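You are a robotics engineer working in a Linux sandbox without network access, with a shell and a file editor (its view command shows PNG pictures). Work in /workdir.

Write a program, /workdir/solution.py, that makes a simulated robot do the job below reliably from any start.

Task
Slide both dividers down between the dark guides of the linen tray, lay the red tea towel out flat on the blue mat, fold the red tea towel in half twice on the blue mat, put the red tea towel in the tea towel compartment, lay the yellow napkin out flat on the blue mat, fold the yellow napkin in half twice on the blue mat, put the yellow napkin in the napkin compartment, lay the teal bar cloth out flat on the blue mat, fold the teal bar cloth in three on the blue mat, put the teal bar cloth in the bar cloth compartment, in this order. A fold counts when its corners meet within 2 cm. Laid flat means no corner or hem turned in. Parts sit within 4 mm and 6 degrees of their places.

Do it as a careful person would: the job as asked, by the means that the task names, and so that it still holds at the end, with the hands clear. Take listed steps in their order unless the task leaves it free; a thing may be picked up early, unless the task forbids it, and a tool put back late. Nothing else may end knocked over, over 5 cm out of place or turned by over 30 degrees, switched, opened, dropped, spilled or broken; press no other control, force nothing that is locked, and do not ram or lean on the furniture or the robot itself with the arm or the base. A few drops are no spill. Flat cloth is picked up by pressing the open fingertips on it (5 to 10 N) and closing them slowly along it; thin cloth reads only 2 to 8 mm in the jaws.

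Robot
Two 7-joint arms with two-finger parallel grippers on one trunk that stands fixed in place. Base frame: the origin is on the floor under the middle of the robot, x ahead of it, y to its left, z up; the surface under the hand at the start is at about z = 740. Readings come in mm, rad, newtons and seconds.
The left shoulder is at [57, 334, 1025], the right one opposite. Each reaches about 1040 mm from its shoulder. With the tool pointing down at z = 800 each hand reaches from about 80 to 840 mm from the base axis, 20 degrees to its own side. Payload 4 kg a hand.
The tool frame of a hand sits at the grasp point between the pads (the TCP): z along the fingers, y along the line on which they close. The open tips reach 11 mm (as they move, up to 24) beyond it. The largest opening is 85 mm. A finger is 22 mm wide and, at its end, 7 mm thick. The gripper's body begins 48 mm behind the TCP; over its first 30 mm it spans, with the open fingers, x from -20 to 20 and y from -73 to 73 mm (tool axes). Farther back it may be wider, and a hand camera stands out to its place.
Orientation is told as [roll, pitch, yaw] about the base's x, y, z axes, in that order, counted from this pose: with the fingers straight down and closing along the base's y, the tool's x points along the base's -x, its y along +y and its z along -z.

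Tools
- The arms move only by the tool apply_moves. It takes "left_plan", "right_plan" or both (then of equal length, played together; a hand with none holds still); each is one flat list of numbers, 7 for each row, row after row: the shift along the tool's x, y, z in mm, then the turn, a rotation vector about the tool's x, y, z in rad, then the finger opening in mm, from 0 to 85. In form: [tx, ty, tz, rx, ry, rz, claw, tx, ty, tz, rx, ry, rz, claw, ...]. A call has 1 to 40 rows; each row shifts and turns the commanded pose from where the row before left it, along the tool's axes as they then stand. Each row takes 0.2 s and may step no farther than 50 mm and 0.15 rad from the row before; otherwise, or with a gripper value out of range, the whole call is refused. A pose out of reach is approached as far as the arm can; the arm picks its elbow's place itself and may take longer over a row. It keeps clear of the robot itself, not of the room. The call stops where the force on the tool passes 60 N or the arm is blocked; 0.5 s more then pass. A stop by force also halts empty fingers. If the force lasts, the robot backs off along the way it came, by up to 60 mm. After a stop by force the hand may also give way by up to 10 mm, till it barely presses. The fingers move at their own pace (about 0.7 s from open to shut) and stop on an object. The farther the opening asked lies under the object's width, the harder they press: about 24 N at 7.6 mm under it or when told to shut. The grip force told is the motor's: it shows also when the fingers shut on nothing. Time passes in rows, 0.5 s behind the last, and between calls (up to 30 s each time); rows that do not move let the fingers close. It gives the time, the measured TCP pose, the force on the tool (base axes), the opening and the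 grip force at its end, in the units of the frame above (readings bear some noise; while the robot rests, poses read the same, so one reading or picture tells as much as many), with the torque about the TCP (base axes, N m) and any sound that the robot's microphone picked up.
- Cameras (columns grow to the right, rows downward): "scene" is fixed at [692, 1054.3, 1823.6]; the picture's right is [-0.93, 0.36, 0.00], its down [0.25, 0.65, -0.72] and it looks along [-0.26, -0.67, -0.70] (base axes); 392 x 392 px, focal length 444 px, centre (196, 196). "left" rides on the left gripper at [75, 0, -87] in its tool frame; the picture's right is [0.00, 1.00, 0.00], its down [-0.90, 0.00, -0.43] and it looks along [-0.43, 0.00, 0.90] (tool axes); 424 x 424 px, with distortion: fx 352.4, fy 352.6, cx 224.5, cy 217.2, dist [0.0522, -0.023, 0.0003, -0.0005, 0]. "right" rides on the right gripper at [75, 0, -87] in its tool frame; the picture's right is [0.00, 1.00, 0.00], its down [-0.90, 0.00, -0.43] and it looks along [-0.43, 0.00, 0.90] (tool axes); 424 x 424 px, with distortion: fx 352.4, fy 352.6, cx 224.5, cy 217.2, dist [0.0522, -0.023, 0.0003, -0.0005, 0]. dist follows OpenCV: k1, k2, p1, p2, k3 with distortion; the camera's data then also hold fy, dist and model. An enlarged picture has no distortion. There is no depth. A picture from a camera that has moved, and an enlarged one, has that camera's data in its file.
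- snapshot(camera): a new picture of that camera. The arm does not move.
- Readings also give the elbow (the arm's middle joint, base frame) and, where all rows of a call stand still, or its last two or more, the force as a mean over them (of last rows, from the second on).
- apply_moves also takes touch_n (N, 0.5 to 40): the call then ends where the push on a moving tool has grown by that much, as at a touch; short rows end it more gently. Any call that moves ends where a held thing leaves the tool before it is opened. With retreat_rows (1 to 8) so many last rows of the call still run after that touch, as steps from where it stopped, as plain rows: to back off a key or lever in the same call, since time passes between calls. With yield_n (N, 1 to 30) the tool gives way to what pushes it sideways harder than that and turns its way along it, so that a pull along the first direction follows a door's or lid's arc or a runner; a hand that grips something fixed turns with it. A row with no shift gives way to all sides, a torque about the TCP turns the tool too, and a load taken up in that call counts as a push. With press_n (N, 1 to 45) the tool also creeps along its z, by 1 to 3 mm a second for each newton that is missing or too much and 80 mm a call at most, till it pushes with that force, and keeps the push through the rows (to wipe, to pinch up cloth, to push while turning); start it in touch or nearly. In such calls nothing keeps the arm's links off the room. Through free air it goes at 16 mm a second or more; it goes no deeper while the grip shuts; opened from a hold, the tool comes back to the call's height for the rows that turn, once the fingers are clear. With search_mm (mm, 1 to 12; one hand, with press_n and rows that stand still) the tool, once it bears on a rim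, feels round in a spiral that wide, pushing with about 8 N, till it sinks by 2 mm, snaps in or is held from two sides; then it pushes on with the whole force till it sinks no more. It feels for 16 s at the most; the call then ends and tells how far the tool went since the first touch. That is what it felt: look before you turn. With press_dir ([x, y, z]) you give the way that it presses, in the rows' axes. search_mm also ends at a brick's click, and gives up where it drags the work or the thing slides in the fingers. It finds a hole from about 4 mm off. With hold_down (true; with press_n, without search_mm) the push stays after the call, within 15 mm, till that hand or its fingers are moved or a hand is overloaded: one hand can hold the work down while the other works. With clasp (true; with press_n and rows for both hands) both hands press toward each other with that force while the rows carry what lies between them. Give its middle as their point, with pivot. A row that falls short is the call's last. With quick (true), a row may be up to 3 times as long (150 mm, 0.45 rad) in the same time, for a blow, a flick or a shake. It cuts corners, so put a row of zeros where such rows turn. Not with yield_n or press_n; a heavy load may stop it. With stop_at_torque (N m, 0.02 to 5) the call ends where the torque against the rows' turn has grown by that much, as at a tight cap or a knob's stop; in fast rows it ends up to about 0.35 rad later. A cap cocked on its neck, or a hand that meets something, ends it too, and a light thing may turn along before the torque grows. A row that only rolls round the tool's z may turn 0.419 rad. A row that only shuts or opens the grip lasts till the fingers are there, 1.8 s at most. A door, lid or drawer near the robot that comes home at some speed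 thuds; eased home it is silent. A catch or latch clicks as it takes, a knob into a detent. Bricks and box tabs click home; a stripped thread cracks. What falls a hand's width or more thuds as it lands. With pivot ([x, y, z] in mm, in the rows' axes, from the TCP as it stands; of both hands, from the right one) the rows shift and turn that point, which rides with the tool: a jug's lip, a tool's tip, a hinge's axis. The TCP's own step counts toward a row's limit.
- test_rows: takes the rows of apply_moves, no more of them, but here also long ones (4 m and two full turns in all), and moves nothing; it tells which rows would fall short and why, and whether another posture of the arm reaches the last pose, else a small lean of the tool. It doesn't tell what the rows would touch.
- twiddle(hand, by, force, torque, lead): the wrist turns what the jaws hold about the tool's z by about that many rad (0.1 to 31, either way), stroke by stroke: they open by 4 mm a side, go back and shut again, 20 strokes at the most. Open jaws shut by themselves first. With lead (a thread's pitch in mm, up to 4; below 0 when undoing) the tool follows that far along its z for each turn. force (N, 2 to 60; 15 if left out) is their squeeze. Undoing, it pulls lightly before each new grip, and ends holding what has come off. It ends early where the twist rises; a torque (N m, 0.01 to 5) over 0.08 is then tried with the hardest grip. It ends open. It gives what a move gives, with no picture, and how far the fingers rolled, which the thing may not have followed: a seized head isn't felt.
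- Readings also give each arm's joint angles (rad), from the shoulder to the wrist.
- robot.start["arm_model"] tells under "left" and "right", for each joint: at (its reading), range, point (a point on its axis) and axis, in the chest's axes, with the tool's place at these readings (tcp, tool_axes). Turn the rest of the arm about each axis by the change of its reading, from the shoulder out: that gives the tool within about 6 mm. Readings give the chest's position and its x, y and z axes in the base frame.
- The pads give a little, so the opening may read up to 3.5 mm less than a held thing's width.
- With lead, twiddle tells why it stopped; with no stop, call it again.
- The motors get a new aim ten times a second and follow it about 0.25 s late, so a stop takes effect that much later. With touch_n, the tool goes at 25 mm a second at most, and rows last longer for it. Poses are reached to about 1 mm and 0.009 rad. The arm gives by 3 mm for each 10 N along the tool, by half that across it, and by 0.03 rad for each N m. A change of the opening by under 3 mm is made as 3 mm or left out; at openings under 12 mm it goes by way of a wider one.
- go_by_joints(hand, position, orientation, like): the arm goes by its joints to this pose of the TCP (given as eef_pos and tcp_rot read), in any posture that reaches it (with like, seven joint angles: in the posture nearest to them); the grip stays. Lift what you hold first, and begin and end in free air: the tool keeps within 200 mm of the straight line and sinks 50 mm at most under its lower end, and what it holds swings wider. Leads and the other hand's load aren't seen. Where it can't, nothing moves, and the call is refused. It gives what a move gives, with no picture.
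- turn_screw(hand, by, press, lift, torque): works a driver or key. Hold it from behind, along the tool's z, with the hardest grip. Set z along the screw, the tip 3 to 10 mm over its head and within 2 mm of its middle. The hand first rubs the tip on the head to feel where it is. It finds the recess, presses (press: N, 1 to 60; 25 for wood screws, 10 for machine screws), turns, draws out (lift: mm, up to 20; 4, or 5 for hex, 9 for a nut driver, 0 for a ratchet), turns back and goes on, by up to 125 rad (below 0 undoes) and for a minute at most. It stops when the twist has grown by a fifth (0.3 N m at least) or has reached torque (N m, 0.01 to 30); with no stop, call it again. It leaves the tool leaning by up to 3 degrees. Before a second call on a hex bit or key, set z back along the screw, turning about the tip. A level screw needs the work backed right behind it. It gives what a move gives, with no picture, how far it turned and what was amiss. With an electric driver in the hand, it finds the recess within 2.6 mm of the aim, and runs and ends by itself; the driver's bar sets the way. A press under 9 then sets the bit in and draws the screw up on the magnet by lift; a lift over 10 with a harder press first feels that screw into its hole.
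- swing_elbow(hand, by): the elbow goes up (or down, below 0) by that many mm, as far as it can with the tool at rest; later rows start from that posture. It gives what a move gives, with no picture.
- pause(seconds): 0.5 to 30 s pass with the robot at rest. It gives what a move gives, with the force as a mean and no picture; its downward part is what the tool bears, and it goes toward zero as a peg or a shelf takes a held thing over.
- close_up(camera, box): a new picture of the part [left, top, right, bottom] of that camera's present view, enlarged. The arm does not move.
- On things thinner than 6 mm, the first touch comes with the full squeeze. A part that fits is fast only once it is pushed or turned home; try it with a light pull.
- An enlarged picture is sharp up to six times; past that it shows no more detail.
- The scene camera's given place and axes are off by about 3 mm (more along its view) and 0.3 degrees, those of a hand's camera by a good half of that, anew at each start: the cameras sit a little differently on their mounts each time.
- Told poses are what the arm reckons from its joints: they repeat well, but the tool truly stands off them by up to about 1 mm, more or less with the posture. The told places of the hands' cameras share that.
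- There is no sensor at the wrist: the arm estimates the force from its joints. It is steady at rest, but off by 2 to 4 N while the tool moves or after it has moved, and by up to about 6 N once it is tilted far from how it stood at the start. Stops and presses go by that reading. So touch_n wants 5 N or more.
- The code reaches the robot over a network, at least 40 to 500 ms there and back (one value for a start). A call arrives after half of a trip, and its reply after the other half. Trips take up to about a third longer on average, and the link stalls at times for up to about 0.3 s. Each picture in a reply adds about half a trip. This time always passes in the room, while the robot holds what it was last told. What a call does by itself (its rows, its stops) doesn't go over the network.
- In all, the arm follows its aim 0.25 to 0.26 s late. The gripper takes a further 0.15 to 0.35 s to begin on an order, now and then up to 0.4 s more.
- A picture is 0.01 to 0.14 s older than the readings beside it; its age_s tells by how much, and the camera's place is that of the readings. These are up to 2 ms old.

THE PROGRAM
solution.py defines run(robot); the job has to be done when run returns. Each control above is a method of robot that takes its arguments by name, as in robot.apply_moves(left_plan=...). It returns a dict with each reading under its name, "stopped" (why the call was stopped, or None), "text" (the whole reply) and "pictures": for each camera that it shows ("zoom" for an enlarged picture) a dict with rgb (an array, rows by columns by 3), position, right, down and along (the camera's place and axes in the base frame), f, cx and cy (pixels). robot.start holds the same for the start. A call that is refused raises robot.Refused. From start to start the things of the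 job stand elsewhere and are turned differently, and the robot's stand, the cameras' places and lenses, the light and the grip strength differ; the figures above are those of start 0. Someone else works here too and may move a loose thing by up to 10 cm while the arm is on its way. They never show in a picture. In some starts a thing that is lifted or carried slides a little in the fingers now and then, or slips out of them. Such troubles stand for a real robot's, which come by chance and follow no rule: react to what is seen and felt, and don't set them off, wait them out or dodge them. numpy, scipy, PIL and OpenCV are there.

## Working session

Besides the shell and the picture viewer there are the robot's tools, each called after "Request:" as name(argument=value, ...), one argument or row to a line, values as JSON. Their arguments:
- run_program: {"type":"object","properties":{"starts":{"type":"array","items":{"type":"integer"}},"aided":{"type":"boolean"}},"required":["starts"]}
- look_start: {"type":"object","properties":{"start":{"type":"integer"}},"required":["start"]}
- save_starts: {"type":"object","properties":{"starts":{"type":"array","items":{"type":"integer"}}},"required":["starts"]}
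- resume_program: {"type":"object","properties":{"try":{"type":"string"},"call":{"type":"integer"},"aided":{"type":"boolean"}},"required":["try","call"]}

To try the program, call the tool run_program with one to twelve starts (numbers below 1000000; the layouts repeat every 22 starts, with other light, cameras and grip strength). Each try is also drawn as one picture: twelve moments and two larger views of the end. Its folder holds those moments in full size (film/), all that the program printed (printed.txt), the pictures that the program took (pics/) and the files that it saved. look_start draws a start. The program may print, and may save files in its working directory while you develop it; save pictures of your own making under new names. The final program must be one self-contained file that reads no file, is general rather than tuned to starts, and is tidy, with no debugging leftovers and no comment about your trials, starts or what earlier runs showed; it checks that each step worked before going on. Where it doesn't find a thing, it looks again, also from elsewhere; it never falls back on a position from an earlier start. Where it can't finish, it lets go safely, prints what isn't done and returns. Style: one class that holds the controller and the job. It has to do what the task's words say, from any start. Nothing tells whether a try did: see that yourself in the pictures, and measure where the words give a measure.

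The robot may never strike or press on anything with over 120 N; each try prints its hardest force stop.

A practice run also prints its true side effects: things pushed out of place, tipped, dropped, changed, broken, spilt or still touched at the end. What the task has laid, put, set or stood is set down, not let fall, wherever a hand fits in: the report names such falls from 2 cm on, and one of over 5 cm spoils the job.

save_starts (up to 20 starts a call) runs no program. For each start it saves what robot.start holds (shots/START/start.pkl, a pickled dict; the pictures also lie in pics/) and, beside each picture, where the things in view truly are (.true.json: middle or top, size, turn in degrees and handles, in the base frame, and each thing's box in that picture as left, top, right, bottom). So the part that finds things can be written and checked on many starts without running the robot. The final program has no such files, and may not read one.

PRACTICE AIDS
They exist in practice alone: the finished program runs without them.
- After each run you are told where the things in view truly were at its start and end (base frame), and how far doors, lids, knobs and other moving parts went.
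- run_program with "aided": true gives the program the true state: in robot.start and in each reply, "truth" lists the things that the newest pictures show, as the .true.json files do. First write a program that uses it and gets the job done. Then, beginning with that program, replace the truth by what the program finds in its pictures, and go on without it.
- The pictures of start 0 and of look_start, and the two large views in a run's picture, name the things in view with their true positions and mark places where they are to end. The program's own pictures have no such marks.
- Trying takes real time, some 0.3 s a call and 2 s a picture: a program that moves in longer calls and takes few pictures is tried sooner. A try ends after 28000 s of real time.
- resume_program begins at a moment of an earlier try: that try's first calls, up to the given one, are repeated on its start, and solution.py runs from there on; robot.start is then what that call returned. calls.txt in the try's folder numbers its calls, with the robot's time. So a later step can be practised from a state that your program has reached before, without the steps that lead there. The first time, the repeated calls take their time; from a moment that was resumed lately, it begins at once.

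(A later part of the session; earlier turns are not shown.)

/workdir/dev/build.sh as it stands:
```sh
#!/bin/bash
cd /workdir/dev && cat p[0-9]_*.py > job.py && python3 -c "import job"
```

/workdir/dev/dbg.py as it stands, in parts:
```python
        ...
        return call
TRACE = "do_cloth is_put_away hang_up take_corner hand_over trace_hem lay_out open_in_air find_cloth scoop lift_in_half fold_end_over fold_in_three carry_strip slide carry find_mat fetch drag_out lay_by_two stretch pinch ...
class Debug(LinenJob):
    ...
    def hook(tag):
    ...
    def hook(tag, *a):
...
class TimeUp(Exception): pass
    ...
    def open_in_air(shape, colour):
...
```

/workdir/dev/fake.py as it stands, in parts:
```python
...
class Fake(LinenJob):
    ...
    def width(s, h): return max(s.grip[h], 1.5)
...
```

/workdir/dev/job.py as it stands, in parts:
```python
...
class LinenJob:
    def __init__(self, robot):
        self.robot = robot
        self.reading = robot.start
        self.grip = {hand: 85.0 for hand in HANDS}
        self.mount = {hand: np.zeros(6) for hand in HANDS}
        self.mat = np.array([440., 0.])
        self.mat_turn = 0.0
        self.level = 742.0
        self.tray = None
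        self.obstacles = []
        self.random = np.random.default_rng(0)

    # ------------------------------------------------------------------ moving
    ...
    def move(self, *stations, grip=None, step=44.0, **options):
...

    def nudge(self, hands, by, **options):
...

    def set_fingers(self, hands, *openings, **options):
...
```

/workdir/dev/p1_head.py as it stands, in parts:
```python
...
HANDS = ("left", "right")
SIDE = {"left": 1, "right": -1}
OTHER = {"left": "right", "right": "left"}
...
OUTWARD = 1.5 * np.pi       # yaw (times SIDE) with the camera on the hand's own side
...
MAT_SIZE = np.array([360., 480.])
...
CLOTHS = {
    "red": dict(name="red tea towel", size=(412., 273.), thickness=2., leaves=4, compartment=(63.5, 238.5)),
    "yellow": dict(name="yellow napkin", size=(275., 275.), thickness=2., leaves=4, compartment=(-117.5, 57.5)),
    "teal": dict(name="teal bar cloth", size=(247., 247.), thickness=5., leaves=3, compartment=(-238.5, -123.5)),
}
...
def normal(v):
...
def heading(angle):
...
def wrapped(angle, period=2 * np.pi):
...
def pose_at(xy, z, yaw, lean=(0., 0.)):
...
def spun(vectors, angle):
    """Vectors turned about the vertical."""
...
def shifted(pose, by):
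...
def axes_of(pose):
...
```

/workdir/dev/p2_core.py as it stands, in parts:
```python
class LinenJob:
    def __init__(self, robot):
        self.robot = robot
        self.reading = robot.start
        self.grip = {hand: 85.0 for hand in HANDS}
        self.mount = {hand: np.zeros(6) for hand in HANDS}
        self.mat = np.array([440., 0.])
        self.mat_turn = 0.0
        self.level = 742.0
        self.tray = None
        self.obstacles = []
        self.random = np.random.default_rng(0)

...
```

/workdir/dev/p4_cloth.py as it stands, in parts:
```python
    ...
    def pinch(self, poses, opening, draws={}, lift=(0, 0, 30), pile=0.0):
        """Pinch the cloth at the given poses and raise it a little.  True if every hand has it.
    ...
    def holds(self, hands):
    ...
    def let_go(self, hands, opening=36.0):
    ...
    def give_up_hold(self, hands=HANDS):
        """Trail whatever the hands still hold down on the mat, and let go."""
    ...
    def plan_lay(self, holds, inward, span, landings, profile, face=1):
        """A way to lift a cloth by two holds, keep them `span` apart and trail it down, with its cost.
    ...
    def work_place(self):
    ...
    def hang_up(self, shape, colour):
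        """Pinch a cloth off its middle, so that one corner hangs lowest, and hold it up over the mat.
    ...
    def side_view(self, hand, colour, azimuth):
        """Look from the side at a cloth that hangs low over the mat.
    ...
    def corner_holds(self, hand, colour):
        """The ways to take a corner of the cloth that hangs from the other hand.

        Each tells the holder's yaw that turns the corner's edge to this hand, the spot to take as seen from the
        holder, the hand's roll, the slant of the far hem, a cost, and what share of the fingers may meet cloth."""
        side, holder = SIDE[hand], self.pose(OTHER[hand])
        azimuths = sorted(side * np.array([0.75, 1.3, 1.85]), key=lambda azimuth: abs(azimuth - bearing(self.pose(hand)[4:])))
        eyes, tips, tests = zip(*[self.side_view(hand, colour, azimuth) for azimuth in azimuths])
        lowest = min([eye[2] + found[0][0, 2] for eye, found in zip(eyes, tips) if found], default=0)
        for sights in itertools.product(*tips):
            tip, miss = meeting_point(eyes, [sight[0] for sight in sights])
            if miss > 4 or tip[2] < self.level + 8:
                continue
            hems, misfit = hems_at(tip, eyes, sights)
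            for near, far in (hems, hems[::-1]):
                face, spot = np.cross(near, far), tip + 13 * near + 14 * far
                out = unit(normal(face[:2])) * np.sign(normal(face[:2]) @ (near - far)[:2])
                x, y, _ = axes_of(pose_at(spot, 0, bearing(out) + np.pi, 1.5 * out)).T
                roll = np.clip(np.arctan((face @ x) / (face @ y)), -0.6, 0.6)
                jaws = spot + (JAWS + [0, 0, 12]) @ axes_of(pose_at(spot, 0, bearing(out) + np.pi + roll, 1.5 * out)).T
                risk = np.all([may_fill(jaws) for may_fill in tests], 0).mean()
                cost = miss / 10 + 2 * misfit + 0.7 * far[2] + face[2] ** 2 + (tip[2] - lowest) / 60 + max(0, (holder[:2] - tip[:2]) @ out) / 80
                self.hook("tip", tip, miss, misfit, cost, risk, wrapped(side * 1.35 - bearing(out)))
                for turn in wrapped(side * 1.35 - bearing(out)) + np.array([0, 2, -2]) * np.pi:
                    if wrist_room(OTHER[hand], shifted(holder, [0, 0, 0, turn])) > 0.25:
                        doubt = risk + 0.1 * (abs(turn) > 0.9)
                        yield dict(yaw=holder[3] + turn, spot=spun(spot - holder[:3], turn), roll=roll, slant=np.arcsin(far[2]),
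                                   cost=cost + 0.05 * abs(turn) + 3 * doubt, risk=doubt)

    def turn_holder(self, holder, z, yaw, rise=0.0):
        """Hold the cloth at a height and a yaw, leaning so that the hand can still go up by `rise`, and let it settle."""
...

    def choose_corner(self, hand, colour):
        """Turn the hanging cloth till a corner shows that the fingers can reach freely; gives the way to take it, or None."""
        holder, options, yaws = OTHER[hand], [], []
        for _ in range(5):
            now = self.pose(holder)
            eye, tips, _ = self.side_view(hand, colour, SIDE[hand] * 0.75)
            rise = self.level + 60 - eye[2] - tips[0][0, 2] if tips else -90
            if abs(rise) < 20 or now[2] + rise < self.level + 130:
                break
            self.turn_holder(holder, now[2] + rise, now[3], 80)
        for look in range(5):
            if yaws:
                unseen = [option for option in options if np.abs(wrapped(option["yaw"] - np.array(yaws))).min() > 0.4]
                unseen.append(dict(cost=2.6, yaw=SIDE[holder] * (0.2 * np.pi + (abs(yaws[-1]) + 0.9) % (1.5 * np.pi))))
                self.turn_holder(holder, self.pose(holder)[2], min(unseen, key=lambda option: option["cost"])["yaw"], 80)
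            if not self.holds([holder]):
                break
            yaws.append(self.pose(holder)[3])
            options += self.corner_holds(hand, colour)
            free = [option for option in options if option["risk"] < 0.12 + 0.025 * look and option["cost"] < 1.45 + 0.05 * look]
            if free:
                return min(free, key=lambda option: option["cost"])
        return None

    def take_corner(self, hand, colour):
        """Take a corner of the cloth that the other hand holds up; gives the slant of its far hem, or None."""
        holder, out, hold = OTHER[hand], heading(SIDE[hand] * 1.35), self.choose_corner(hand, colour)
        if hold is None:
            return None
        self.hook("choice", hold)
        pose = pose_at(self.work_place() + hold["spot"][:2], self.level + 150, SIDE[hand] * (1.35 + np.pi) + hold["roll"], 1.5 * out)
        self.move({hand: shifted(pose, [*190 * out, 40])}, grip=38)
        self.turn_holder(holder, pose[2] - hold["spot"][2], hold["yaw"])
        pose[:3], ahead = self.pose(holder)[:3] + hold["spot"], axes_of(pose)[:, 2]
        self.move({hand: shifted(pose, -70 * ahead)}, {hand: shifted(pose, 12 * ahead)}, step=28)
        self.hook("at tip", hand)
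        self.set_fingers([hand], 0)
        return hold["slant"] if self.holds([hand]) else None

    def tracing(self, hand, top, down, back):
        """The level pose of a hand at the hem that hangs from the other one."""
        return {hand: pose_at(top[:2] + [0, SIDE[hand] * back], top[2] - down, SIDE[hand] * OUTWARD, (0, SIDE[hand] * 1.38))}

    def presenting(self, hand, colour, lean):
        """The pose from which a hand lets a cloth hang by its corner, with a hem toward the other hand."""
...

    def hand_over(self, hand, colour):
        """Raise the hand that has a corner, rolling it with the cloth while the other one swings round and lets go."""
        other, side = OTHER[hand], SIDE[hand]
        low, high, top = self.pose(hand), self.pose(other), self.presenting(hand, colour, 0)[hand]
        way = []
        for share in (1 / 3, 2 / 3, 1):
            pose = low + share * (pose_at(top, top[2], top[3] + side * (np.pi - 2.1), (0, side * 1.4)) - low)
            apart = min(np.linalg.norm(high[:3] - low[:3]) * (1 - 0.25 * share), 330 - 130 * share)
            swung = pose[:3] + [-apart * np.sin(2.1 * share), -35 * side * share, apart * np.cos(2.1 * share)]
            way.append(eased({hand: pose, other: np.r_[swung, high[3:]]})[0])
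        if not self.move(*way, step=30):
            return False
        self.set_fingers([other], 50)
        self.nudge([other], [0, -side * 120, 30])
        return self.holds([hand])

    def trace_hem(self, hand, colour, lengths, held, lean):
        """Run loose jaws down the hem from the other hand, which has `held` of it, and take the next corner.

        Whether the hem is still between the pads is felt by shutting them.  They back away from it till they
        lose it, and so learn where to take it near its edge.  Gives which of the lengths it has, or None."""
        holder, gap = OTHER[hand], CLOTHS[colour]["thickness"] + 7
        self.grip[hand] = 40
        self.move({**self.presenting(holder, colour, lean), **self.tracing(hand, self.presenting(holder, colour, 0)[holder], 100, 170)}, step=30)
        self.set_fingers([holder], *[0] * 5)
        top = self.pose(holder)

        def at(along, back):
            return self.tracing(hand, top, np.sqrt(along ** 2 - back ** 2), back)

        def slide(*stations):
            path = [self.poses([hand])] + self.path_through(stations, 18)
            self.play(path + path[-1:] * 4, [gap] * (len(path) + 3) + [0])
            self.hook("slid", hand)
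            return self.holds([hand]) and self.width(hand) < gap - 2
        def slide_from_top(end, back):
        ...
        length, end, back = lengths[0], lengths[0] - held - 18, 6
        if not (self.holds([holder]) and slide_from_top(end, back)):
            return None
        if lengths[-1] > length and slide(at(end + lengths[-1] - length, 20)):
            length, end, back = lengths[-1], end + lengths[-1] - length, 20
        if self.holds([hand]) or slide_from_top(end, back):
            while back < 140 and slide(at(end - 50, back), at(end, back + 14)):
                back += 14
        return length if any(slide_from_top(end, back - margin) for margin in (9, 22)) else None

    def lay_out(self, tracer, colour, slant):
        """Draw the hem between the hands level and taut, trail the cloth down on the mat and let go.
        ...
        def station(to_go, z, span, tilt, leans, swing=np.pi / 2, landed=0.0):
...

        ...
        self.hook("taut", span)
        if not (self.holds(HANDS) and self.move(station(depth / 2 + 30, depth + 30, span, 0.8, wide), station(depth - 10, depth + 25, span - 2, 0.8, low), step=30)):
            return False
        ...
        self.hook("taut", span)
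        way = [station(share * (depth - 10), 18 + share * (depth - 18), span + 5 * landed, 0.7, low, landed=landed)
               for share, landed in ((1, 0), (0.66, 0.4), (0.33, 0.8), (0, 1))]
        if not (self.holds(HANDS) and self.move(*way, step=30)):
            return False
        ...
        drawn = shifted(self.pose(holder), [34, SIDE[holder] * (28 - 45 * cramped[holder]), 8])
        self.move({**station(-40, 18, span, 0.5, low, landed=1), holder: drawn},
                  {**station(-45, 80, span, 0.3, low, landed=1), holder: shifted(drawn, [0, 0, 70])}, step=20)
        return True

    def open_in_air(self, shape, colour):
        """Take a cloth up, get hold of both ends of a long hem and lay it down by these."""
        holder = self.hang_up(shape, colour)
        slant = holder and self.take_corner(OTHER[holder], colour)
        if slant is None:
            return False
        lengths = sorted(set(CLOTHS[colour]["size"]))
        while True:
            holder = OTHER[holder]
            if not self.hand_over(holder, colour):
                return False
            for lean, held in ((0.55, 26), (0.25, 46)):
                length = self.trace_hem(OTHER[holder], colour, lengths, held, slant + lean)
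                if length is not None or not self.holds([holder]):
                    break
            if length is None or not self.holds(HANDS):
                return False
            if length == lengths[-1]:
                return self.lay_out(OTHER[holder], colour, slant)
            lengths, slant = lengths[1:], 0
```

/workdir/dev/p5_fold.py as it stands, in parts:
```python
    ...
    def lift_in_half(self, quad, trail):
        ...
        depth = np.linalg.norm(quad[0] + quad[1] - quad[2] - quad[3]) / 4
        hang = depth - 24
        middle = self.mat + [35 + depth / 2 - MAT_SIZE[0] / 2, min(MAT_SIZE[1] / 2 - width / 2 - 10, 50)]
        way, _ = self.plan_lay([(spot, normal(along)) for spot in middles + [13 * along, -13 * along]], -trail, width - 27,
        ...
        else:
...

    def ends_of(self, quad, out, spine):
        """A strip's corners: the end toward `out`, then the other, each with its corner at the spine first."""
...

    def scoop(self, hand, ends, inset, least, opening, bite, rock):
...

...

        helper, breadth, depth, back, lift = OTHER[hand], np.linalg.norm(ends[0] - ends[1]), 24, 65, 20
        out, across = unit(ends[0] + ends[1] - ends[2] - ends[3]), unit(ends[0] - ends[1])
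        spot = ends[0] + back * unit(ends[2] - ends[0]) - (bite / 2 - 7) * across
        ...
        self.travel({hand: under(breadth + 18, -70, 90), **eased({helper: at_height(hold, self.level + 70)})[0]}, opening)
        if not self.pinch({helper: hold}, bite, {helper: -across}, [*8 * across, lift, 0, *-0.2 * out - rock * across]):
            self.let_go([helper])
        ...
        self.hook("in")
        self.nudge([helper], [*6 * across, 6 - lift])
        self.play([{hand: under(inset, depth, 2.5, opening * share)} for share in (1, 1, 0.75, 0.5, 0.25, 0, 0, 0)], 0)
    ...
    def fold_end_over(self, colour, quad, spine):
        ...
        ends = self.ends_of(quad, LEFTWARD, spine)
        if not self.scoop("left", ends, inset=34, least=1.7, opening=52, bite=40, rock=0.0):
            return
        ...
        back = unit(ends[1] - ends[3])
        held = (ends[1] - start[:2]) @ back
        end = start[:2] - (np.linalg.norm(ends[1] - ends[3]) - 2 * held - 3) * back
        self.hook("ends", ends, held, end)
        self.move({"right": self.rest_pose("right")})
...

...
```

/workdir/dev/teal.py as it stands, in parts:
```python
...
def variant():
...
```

```bash
cd /workdir/dev && cp p4_cloth.py p4_061.txt && cp p5_fold.py p5_061.txt && python3 - <<'E'
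s=open('p4_cloth.py').read()
def rep(a,b):
    global s
    assert s.count(a)==1,(s.count(a),a)
    s=s.replace(a,b)
rep('''                        doubt = risk + 0.1 * (abs(turn) > 0.9)
                        yield dict(yaw=holder[3] + turn, spot=spun(spot - holder[:3], turn), roll=roll, slant=np.arcsin(far[2]),
                                   cost=cost + 0.05 * abs(turn) + 3 * doubt, risk=doubt)
''','''                        yield dict(yaw=holder[3] + turn, spot=spun(spot - holder[:3], turn), roll=roll, slant=np.arcsin(far[2]),
                                   cost=cost + 0.05 * abs(turn), risk=risk + 0.1 * (abs(turn) > 0.9))
''')
old=s[s.index("    def choose_corner(self"):s.index("    def tracing(self")]
new='''    def choose_corner(self, hand, colour):
        """Turn the hanging cloth till a corner shows that the fingers can reach freely.

        Gives the best way to take a tip, marked as sure if it is such a corner; None if no tip shows."""
        holder, options, yaws = OTHER[hand], [], []
        for _ in range(5):
            now = self.pose(holder)
            eye, tips, _ = self.side_view(hand, colour, SIDE[hand] * 0.75)
            rise = self.level + 60 - eye[2] - tips[0][0, 2] if tips else -90
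            if abs(rise) < 20 or now[2] + rise < self.level + 130:
                break
            self.turn_holder(holder, now[2] + rise, now[3], 80)
        for look in range(4):
            if yaws:
                unseen = [option for option in options if np.abs(wrapped(option["yaw"] - np.array(yaws))).min() > 0.4]
                if look > 1 and options and min([option["cost"] for option in unseen], default=2) > 1.5:
                    break
                unseen.append(dict(cost=1.9, yaw=SIDE[holder] * (0.2 * np.pi + (abs(yaws[-1]) + 0.9) % (1.5 * np.pi))))
                self.turn_holder(holder, self.pose(holder)[2], min(unseen, key=lambda option: option["cost"])["yaw"], 80)
            if not self.holds([holder]):
                return None
            yaws.append(self.pose(holder)[3])
            options = [option for option in options if abs(wrapped(option["yaw"] - yaws[-1])) > 0.4] + list(self.corner_holds(hand, colour))
            options.sort(key=lambda option: option["cost"] + 3 * option["risk"])
            for option in options:
                if option["risk"] < 0.12 + 0.05 * look and option["cost"] + 3 * option["risk"] < 1.45 + 0.1 * look:
                    return dict(option, sure=True)
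        return dict(options[0], sure=False) if options else None

    def take_tip(self, hand, colour, hold):
        """Take a tip of the cloth that the other hand holds up.  True if the hand has it."""
        holder, out = OTHER[hand], heading(SIDE[hand] * 1.35)
        self.hook("choice", hold)
        pose = pose_at(self.work_place() + hold["spot"][:2], self.level + 150, SIDE[hand] * (1.35 + np.pi) + hold["roll"], 1.5 * out)
        self.move({hand: shifted(pose, [*190 * out, 40])}, grip=38)
        self.turn_holder(holder, pose[2] - hold["spot"][2], hold["yaw"])
        pose[:3], ahead = self.pose(holder)[:3] + hold["spot"], axes_of(pose)[:, 2]
        self.move({hand: shifted(pose, -70 * ahead)}, {hand: shifted(pose, (12 if hold["sure"] else 20) * ahead)}, step=28)
        self.hook("at tip", hand)
        self.set_fingers([hand], 0)
        if not self.holds([hand]):
            self.move({hand: shifted(pose, -150 * ahead)})
        return self.holds([hand])

    def holds_one_layer(self, hand, colour):
        return self.holds([hand]) and self.width(hand) < CLOTHS[colour]["thickness"] + 0.3

'''
s=s.replace(old,new)
rep('''        return {hand: pose_at(top[:2] + [0, SIDE[hand] * back], top[2] - down, SIDE[hand] * OUTWARD, (0, SIDE[hand] * 1.38))}
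''','''        lean = np.clip(np.arctan2(down, back), 1.1, 1.38) if down > 150 else 1.38
        return {hand: pose_at(top[:2] + [0, SIDE[hand] * back], top[2] - down, SIDE[hand] * OUTWARD, (0, SIDE[hand] * lean))}
''')
rep('''    def hand_over(self, hand, colour):''','''    def present(self, holder, colour, lean):
        """Let the cloth hang from one hand, with the other one open and ready beside it."""
        self.grip[OTHER[holder]] = 40
        self.move({**self.presenting(holder, colour, lean), **self.tracing(OTHER[holder], self.presenting(holder, colour, 0)[holder], 100, 190)}, step=30)
        self.set_fingers([holder], *[0] * 5)

    def hand_over(self, hand, colour):''')
rep('''        self.grip[hand] = 40
        self.move({**self.presenting(holder, colour, lean), **self.tracing(hand, self.presenting(holder, colour, 0)[holder], 100, 170)}, step=30)
        self.set_fingers([holder], *[0] * 5)
        top = self.pose(holder)
''','''        self.present(holder, colour, lean)
        top = self.pose(holder)
''')
rep('''        return length if any(slide_from_top(end, back - margin) for margin in (9, 22)) else None
''','''        return length if any(slide_from_top(end, back - margin) and self.holds_one_layer(hand, colour) for margin in (5, 16)) else None
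''')
old=s[s.index("    def open_in_air(self"):]
new='''    def open_in_air(self, shape, colour):
        """Take a cloth up, get hold of both ends of a long hem and lay it down by these.

        A hold that proves not to be on a corner still serves to hang the cloth anew, with another tip lowest."""
        holder = self.hang_up(shape, colour)
        for _ in range(4):
            hold = holder and self.choose_corner(OTHER[holder], colour)
            if hold is None:
                return False
            if not self.take_tip(OTHER[holder], colour, hold):
                continue
            lengths, slant = sorted(set(CLOTHS[colour]["size"])), hold["slant"]
            sure = hold["sure"] and self.holds_one_layer(OTHER[holder], colour)
            while True:
                holder, length = OTHER[holder], None
                if not self.hand_over(holder, colour):
                    return False
                for lean, held in ((0.55, 26), (0.25, 46)) * sure:
                    length = self.trace_hem(OTHER[holder], colour, lengths, held, slant + lean)
                    if length is not None or not self.holds([holder]):
                        break
                if length is None or not self.holds(HANDS):
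                    break
                if length == lengths[-1]:
                    return self.lay_out(OTHER[holder], colour, slant)
                lengths, slant = lengths[1:], 0
            if not self.holds([holder]):
                return False
            self.present(holder, colour, 0)
            self.turn_holder(holder, self.pose(holder)[2], SIDE[holder] * 0.85 * np.pi, 80)
        return False
'''
s=s.replace(old,new)
# lay: drag
rep('''station(depth - 10, depth + 25, span - 2, 0.8, low), step=30)):''','''station(depth + 35, depth + 20, span - 2, 0.8, low), step=30)):''')
rep('''        way = [station(share * (depth - 10), 18 + share * (depth - 18), span + 5 * landed, 0.7, low, landed=landed)
               for share, landed in ((1, 0), (0.66, 0.4), (0.33, 0.8), (0, 1))]
''','''        way = [station(to_go, 18 + share * (depth - 36), span + 5 * landed, 0.7, low, landed=landed)
               for to_go, share, landed in ((depth + 20, 1, 0), (0.66 * depth + 28, 0.66, 0.4), (0.33 * depth + 30, 0.3, 0.8), (25, 0.04, 1), (0, 0, 1))]
''')
rep('''        self.move({**station(-40, 18, span, 0.5, low, landed=1), holder: drawn},
                  {**station(-45, 80, span, 0.3, low, landed=1), holder: shifted(drawn, [0, 0, 70])}, step=20)''','''        self.move({**station(-52, 16, span, 0.5, low, landed=1), holder: drawn},
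                  {**station(-58, 80, span, 0.3, low, landed=1), holder: shifted(drawn, [0, 0, 70])}, step=20)''')
open('p4_cloth.py','w').write(s)

s=open('p5_fold.py').read()
old=s[s.index("        hang = depth - 24\n"):s.index("    def ends_of(")]
new='''        opening = self.variant.get("opening", 42)
        hang = depth - opening / 2
        middle = self.mat + [70 + depth / 2 - MAT_SIZE[0] / 2, min(MAT_SIZE[1] / 2 - width / 2 - 10, 50)]
        middles = middles + self.variant.get("offset", 0) * trail
        way, _ = self.plan_lay([(spot, normal(along)) for spot in middles + [13 * along, -13 * along]], -trail, width - 27,
                               [(trail, middle + (depth / 2 - 22) * trail, 0)],
                               self.variant.get("profile", lambda hang: [(hang + 85, hang + 30, 0), (hang + 60, hang - 10, 0.1), (hang, hang - 16, 0.2), (hang / 2, hang / 2 - 5, 0.3), (0, 10, 0.4)])(hang))
        if way and self.pinch(way[0], opening) and self.move(*way[2:6]) and self.hook("hung", "left") and self.move(*way[5:], step=25):
            self.hook("laid", "left")
            self.let_go(HANDS, 24)
        else:
            self.give_up_hold(HANDS)

'''
s=s.replace(old,new)
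rep("24, 65, 20\n","28, 68, 42\n")
rep("[*8 * across, lift, 0, *-0.2 * out - rock * across]","[*-6 * across, lift, 0, *-0.2 * out - rock * across]")
rep("self.nudge([helper], [*6 * across, 6 - lift])","self.nudge([helper], [*20 * across, 6 - lift], step=20)")
rep("inset=34, least=1.7, opening=52, bite=40, rock=0.0","inset=36, least=1.0, opening=56, bite=42, rock=0.1")
rep('''        held = (ends[1] - start[:2]) @ back
        end = start[:2] - (np.linalg.norm(ends[1] - ends[3]) - 2 * held - 3) * back
''','''        held = 28
        end = start[:2] - ((start[:2] - ends[3]) @ back - held) * back
''')
open('p5_fold.py','w').write(s)
s=open('p1_head.py').read()
rep("        self.obstacles = []\n","        self.obstacles = []\n        self.variant = {}\n")
open('p1_head.py','w').write(s)
s=open('dbg.py').read()
rep('TRACE = "do_cloth','TRACE = "choose_corner take_tip do_cloth')
open('dbg.py','w').write(s)
E
./build.sh; sed -n 1,60p fake.py; cat t7.py | head -50
```

```text
"""A kinematic stand-in for the robot, to catch plain errors and refused rows before a try."""
import sys, pickle; sys.path.insert(0, '/workdir/dev')
from dbg import *
import glob
class Fake(LinenJob):
    def __init__(s, mat, pics=None):
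        class R: start = {}
        super().__init__(R()); s.mat = np.array(mat, float); s.tray = np.r_[s.mat + [85, -420], 764, 0, 0, 0]
        s.P = {h: s.rest_pose(h) for h in HANDS}; s.reading = dict(stopped=None, text=''); s.pics = pics; s.worst = {}
    def log(s, *a): print(*a)
    def pose(s, h): return s.P[h].copy()
    def width(s, h): return max(s.grip[h], 1.5)
    def force(s, h): return np.zeros(3)
    def picture(s, cam): return s.pics.pop(0)
    def play(s, path, grips=None, **o):
        import inspect
        who = [f.function for f in inspect.stack() if f.function not in ('play', 'move', 'nudge', 'set_fingers', '<module>')][0]
        for k, poses in enumerate(path):
            for h, p in poses.items():
                a, b = axes_of(s.P[h]), axes_of(p); ang = Rotation.from_matrix(a.T @ b).magnitude(); d = np.linalg.norm(p[:3] - TIP * b[:, 2] - s.P[h][:3] + TIP * a[:, 2])
                if ang > .15 or d > 50: print('REFUSED', who, ang, d)
                s.P[h] = p
                if grips is not None: s.grip[h] = np.broadcast_to(grips, len(path))[k]
            low = min((arm_of(h, p)[0][4:13, 2] - ARM_RADII[4:13]).min() for h, p in s.P.items()) - s.level
            w = s.worst.setdefault(who, [np.zeros(7), 9, 999, 999]); w[3] = min(w[3], (np.linalg.norm(np.maximum(np.abs(arm_of('right', s.P['right'])[0] - s.tray[:3]) - TRAY / 2, 0), axis=1) - ARM_RADII).min()); w[0] = np.maximum(w[0], faults(s.P, 0)); w[1] = min(w[1], *[wrist_room(h, p) for h, p in s.P.items()]); w[2] = min(w[2], low)
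        return True
    def show(s):
        for k, w in s.worst.items():
            if w[0].max() > 5 or w[1] < .3 or w[2] < 20 or w[3] < 25: print('   ', k, w[0].round(), 'room %.2f low %d tray %d' % tuple(w[1:]))
if __name__ == '__main__':
    from show import load
    for mat in ([440, 10], [440, -90], [440, 210], [490, -140], [390, 10]):
        for colour in ('red', 'teal'):
            c = Fake(mat); print(mat, colour); c.width = lambda h: max(c.grip[h], 1.5)
            def tips_from(hand, colour, az):
                axis = c.work_place()
                out = heading(az); pose = pose_at(axis, c.level + 75, az + SIDE[hand] * np.pi, 0.77 * out)
                c.move(eased({hand: shifted(pose, np.r_[265 * out, 118] - axes_of(pose) @ CAMERA)})[0], grip=85)
                p = c.pose(hand); eye = p[:3] + axes_of(p) @ CAMERA; H = c.pose(OTHER[hand])
                pts = H[:3] + spun(np.array([[30, 20, 0.], [48, 20, 18], [12, 20, 18]]) - [0, 0, 370 if colour == 'red' else 250], H[3])
                return eye, [pts - eye], lambda p: np.zeros(len(p), bool)
            c.side_view = tips_from
            t = np.linspace(0, 6.28, 100); mid = c.mat + ([200, 430] if colour == 'red' else [290, 150])
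            print(c.open_in_air(dict(outline=mid + 80 * heading(t).T, middle=mid), colour)); c.show(); c.worst = {}
            for tr in HANDS:
                top = c.presenting(OTHER[tr], colour, .6); c.P.update(top); c.P.update(c.tracing(tr, top[OTHER[tr]], CLOTHS[colour]['size'][0] - 50, 40)); c.lay_out(tr, colour, .6); print('  tracer', tr); c.show(); c.worst = {}
from fake import *
for mat in ([440, 10], [440, 210], [490, -140], [390, 10]):
    c = Fake(mat); print(mat); c.tray_has_moved = lambda: False; c.is_put_away = lambda *a: True; c.width = lambda h: max(c.grip[h], 3.5)
    c.shape_in = lambda *a: dict(outline=np.vstack([np.linspace(c.q[k], c.q[(k + 1) % 4], 100) for k in range(4)])); c.picture = lambda cam: None
    def rect(mid, sx, sy): return c.mat + mid + np.array([[-1, -1], [1, -1], [1, 1], [-1, 1]]) * [sx / 2, sy / 2]
    for colour, w, d in (('red', 412, 273), ('yellow', 275, 275)):
        c.lift_in_half(rect([-20, 14], d, w), AHEAD); y = min(230 - w / 2, 50)
        c.q = rect([-77, y], d / 2, w); c.fold_end_over(colour, c.q, AHEAD)
        print(c.put_away(colour, rect([-77, y - w / 4], d / 2, w / 2), None), c.put_away(colour, rect([-77, -94 + w / 4], d / 2, w / 2), None)); c.show(); c.worst = {}
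    c.fold_in_three(rect([-30, 50], 247, 247), AHEAD); print(c.put_away('teal', rect([50, 50], 86, 247), None)); c.show()Traceback (most recent call last):
  File "<stdin>", line 157, in <module>
  File "<stdin>", line 4, in rep
AssertionError: (0, '        self.obstacles = []\n')
```

```bash
cd /workdir/dev && python3 - <<'E'
def rep(a,b):
    global s
    assert s.count(a)==1,(s.count(a),a)
    s=s.replace(a,b)
s=open('p2_core.py').read()
rep("        self.obstacles = []\n","        self.obstacles = []\n        self.variant = {}\n")
rep("        self.tray = None\n","        self.tray = self.tray_as_shown = None\n")
open('p2_core.py','w').write(s)
s=open('dbg.py').read()
rep('TRACE = "do_cloth','TRACE = "choose_corner take_tip do_cloth')
open('dbg.py','w').write(s)
E
./build.sh; python3 fake.py 2>&1 | cut -c1-150 | head -70; python3 t7.py | cut -c1-150
```

```text
[440, 10] red
True
    lay_out [0. 0. 0. 0. 0. 0. 0.] room 1.15 low 22 tray 3
  tracer left
    lay_out [0. 0. 0. 0. 0. 0. 0.] room 1.15 low 22 tray 0
  tracer right
    lay_out [0. 0. 0. 0. 0. 0. 0.] room 1.04 low 2 tray 40
[440, 10] teal
True
    lay_out [0. 0. 0. 4. 0. 0. 0.] room 1.35 low 2 tray 30
  tracer left
    lay_out [0. 0. 0. 2. 0. 0. 0.] room 1.35 low 2 tray 27
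  tracer right
    lay_out [0. 0. 0. 0. 0. 0. 0.] room 1.05 low 2 tray 63
[440, -90] red
True
    lay_out [0. 0. 0. 0. 0. 0. 0.] room 0.93 low 22 tray 3
  tracer left
    lay_out [0. 0. 0. 0. 0. 0. 0.] room 0.94 low 22 tray 0
  tracer right
    lay_out [1. 0. 0. 0. 0. 0. 0.] room 1.29 low 2 tray 39
[440, -90] teal
True
    lay_out [0. 0. 0. 3. 0. 0. 0.] room 1.22 low 2 tray 51
  tracer left
    lay_out [0. 0. 0. 1. 0. 0. 0.] room 1.22 low 2 tray 45
  tracer right
    lay_out [1. 0. 0. 0. 0. 0. 0.] room 1.18 low 2 tray 106
[440, 210] red
True
    take_tip [0. 0. 0. 0. 0. 0. 0.] room 1.13 low 61 tray 21
    present [ 0.  0. 10.  0.  0.  0.  0.] room 1.88 low 343 tray 427
    lay_out [0. 0. 7. 1. 0. 0. 0.] room 1.67 low 25 tray -3
    stretch [0. 0. 9. 0. 0. 0. 0.] room 1.60 low 246 tray 216
  tracer left
    lay_out [0. 0. 2. 1. 0. 0. 0.] room 1.67 low 25 tray -7
  tracer right
    lay_out [0. 0. 8. 0. 0. 0. 0.] room 0.70 low 2 tray 38
    stretch [0. 0. 9. 0. 0. 0. 0.] room 0.67 low 271 tray 225
[440, 210] teal
True
    take_tip [0. 0. 0. 0. 0. 0. 0.] room 1.13 low 61 tray 21
    lay_out [0. 0. 0. 1. 0. 0. 0.] room 1.62 low 19 tray 34
  tracer left
    lay_out [0. 0. 0. 1. 0. 0. 0.] room 1.62 low 19 tray 27
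  tracer right
    lay_out [0. 0. 0. 0. 0. 0. 0.] room 0.76 low 2 tray 42
[490, -140] red
True
    lay_out [0. 0. 0. 0. 0. 0. 0.] room 0.91 low 15 tray 3
  tracer left
    lay_out [0. 0. 0. 0. 0. 0. 0.] room 0.92 low 15 tray 0
  tracer right
    lay_out [0. 0. 0. 0. 0. 0. 0.] room 1.44 low 2 tray 47
[490, -140] teal
True
    lay_out [0. 0. 0. 0. 0. 0. 0.] room 1.11 low 2 tray 51
  tracer left
    lay_out [0. 0. 0. 0. 0. 0. 0.] room 1.12 low 2 tray 45
  tracer right
    lay_out [0. 0. 0. 0. 0. 0. 0.] room 1.32 low 2 tray 106
[390, 10] red
True
    lay_out [0. 0. 0. 2. 0. 0. 0.] room 1.09 low 22 tray 3
  tracer left
    lay_out [0. 0. 0. 2. 0. 0. 0.] room 1.09 low 22 tray 0
  tracer right
    lay_out [0. 0. 0. 0. 0. 0. 0.] room 0.97 low 2 tray 39
[390, 10] teal
True
[440, 10]
False True
    let_go [0. 0. 0. 0. 0. 0. 0.] room 1.24 low 44 tray -20
    scoop [0. 0. 0. 0. 0. 0. 6.] room 0.70 low -10 tray 16
    fold_end_over [0. 0. 0. 0. 0. 0. 0.] room 0.94 low -10 tray 231
    carry [0. 0. 0. 0. 0. 0. 0.] room 1.31 low -10 tray -20
True True
    travel [0. 0. 0. 0. 0. 0. 0.] room 0.76 low 79 tray 20
    let_go [0. 0. 0. 0. 0. 0. 0.] room 1.09 low 5 tray -28
    scoop [0. 0. 0. 0. 0. 0. 6.] room 0.76 low -10 tray 16
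    fold_end_over [0. 0. 0. 0. 0. 0. 0.] room 0.93 low -10 tray 240
    carry [0. 0. 0. 0. 0. 0. 0.] room 1.31 low -10 tray -28
True
    travel [0. 0. 0. 0. 0. 0. 0.] room 0.83 low 79 tray 20
    carry_strip [0. 0. 0. 0. 0. 0. 0.] room 0.43 low 78 tray -14
[440, 210]
False True
    let_go [0. 0. 0. 0. 0. 0. 0.] room 0.94 low 44 tray -20
    scoop [0. 0. 0. 0. 0. 0. 6.] room 0.56 low -10 tray 16
    fold_end_over [0. 0. 0. 0. 0. 0. 0.] room 0.71 low -10 tray 231
    carry [0. 0. 0. 0. 0. 0. 0.] room 1.87 low -10 tray -20
True True
    travel [0. 0. 0. 0. 4. 0. 0.] room 0.58 low 79 tray 20
    let_go [0. 0. 0. 0. 0. 0. 0.] room 0.83 low 5 tray -28
    scoop [0. 0. 0. 0. 0. 0. 6.] room 0.56 low -10 tray 16
    fold_end_over [0. 0. 0. 0. 0. 0. 0.] room 0.62 low -10 tray 236
    carry [0. 0. 0. 0. 0. 0. 0.] room 1.87 low -10 tray -28
True
    travel [0. 0. 0. 0. 8. 0. 0.] room 0.57 low 79 tray 20
    let_go [0. 0. 0. 0. 6. 0. 0.] room 0.93 low 54 tray 117
    carry_strip [0. 0. 0. 0. 0. 0. 0.] room 0.55 low 78 tray -14
[490, -140]
False True
    travel [ 0. 11.  0.  0.  0.  0.  0.] room 0.81 low 99 tray 59
    let_go [0. 8. 0. 0. 7. 0. 0.] room 1.14 low 44 tray -14
    scoop [0. 0. 0. 0. 0. 0. 6.] room 0.78 low -10 tray 16
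    fold_end_over [0. 0. 0. 0. 0. 0. 0.] room 1.32 low -10 tray 231
    carry [0. 0. 0. 0. 1. 0. 0.] room 1.03 low -10 tray -14
True True
    travel [ 0. 10.  0.  0.  9.  0.  0.] room 0.81 low 79 tray 20
    let_go [0. 7. 0. 0. 0. 0. 0.] room 1.08 low 5 tray -28
    scoop [0. 0. 0. 0. 0. 0. 6.] room 0.78 low -10 tray 16
    fold_end_over [0. 0. 0. 0. 0. 0. 0.] room 1.36 low -10 tray 240
    carry [0. 0. 0. 0. 0. 0. 0.] room 1.03 low -10 tray -28
True
    travel [0. 0. 0. 0. 0. 0. 0.] room 0.85 low 79 tray 20
    carry_strip [0. 0. 0. 0. 0. 0. 0.] room 0.50 low 46 tray -14
[390, 10]
False True
    let_go [0. 0. 0. 0. 0. 0. 0.] room 1.21 low 44 tray -20
    scoop [ 0.  0.  0. 23.  0.  0.  6.] room 0.62 low -10 tray 16
    fold_end_over [10.  0.  0.  0.  0.  0.  0.] room 0.87 low -10 tray 231
    carry [ 0.  0.  0. 16.  0.  0.  0.] room 1.28 low -10 tray -20
True True
    travel [0. 0. 0. 0. 0. 0. 0.] room 0.69 low 79 tray 20
    let_go [0. 0. 0. 0. 0. 0. 0.] room 1.05 low 5 tray -28
    scoop [12.  0.  0. 24.  0.  0.  6.] room 0.68 low -10 tray 16
    fold_end_over [13.  0.  0.  0.  0.  0.  0.] room 0.84 low -10 tray 240
    carry [ 0.  0.  0. 16.  0.  0.  0.] room 1.28 low -10 tray -28
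True
    travel [0. 0. 0. 0. 0. 0. 0.] room 0.74 low 79 tray 20
    carry_strip [0. 0. 0. 0. 0. 0. 0.] room 0.35 low 78 tray -14
```

```bash
cd /workdir; ls; cat solution.py; wc -l dev/p*.py dev/job.py; cat dev/build.sh
```

```text
dev
pics
runs
shots
solution.py
start0
import sys; sys.path.insert(0, '/workdir/dev')
from dbg import *
def run(robot):
    n = start_number(); c = Debug(robot); flow_hooks(c, 720)
    def go():
        c.set_up()
        for slot in SLOTS: c.fit_divider(slot)
        save_state(c)
        try:
            for k in range(3): c.do_cloth(['red', 'yellow', 'teal'][(n + k) % 3])
        except TimeUp: c.log('RES time up')
    guarded(c, go)
   392 dev/p1_head.py
   280 dev/p2_core.py
   287 dev/p3_tray.py
   411 dev/p4_cloth.py
   180 dev/p5_fold.py
   104 dev/p6_flow.py
    13 dev/peeks.py
  1654 dev/job.py
  3321 total
#!/bin/bash
cd /workdir/dev && cat p[0-9]_*.py > job.py && python3 -c "import job"
```

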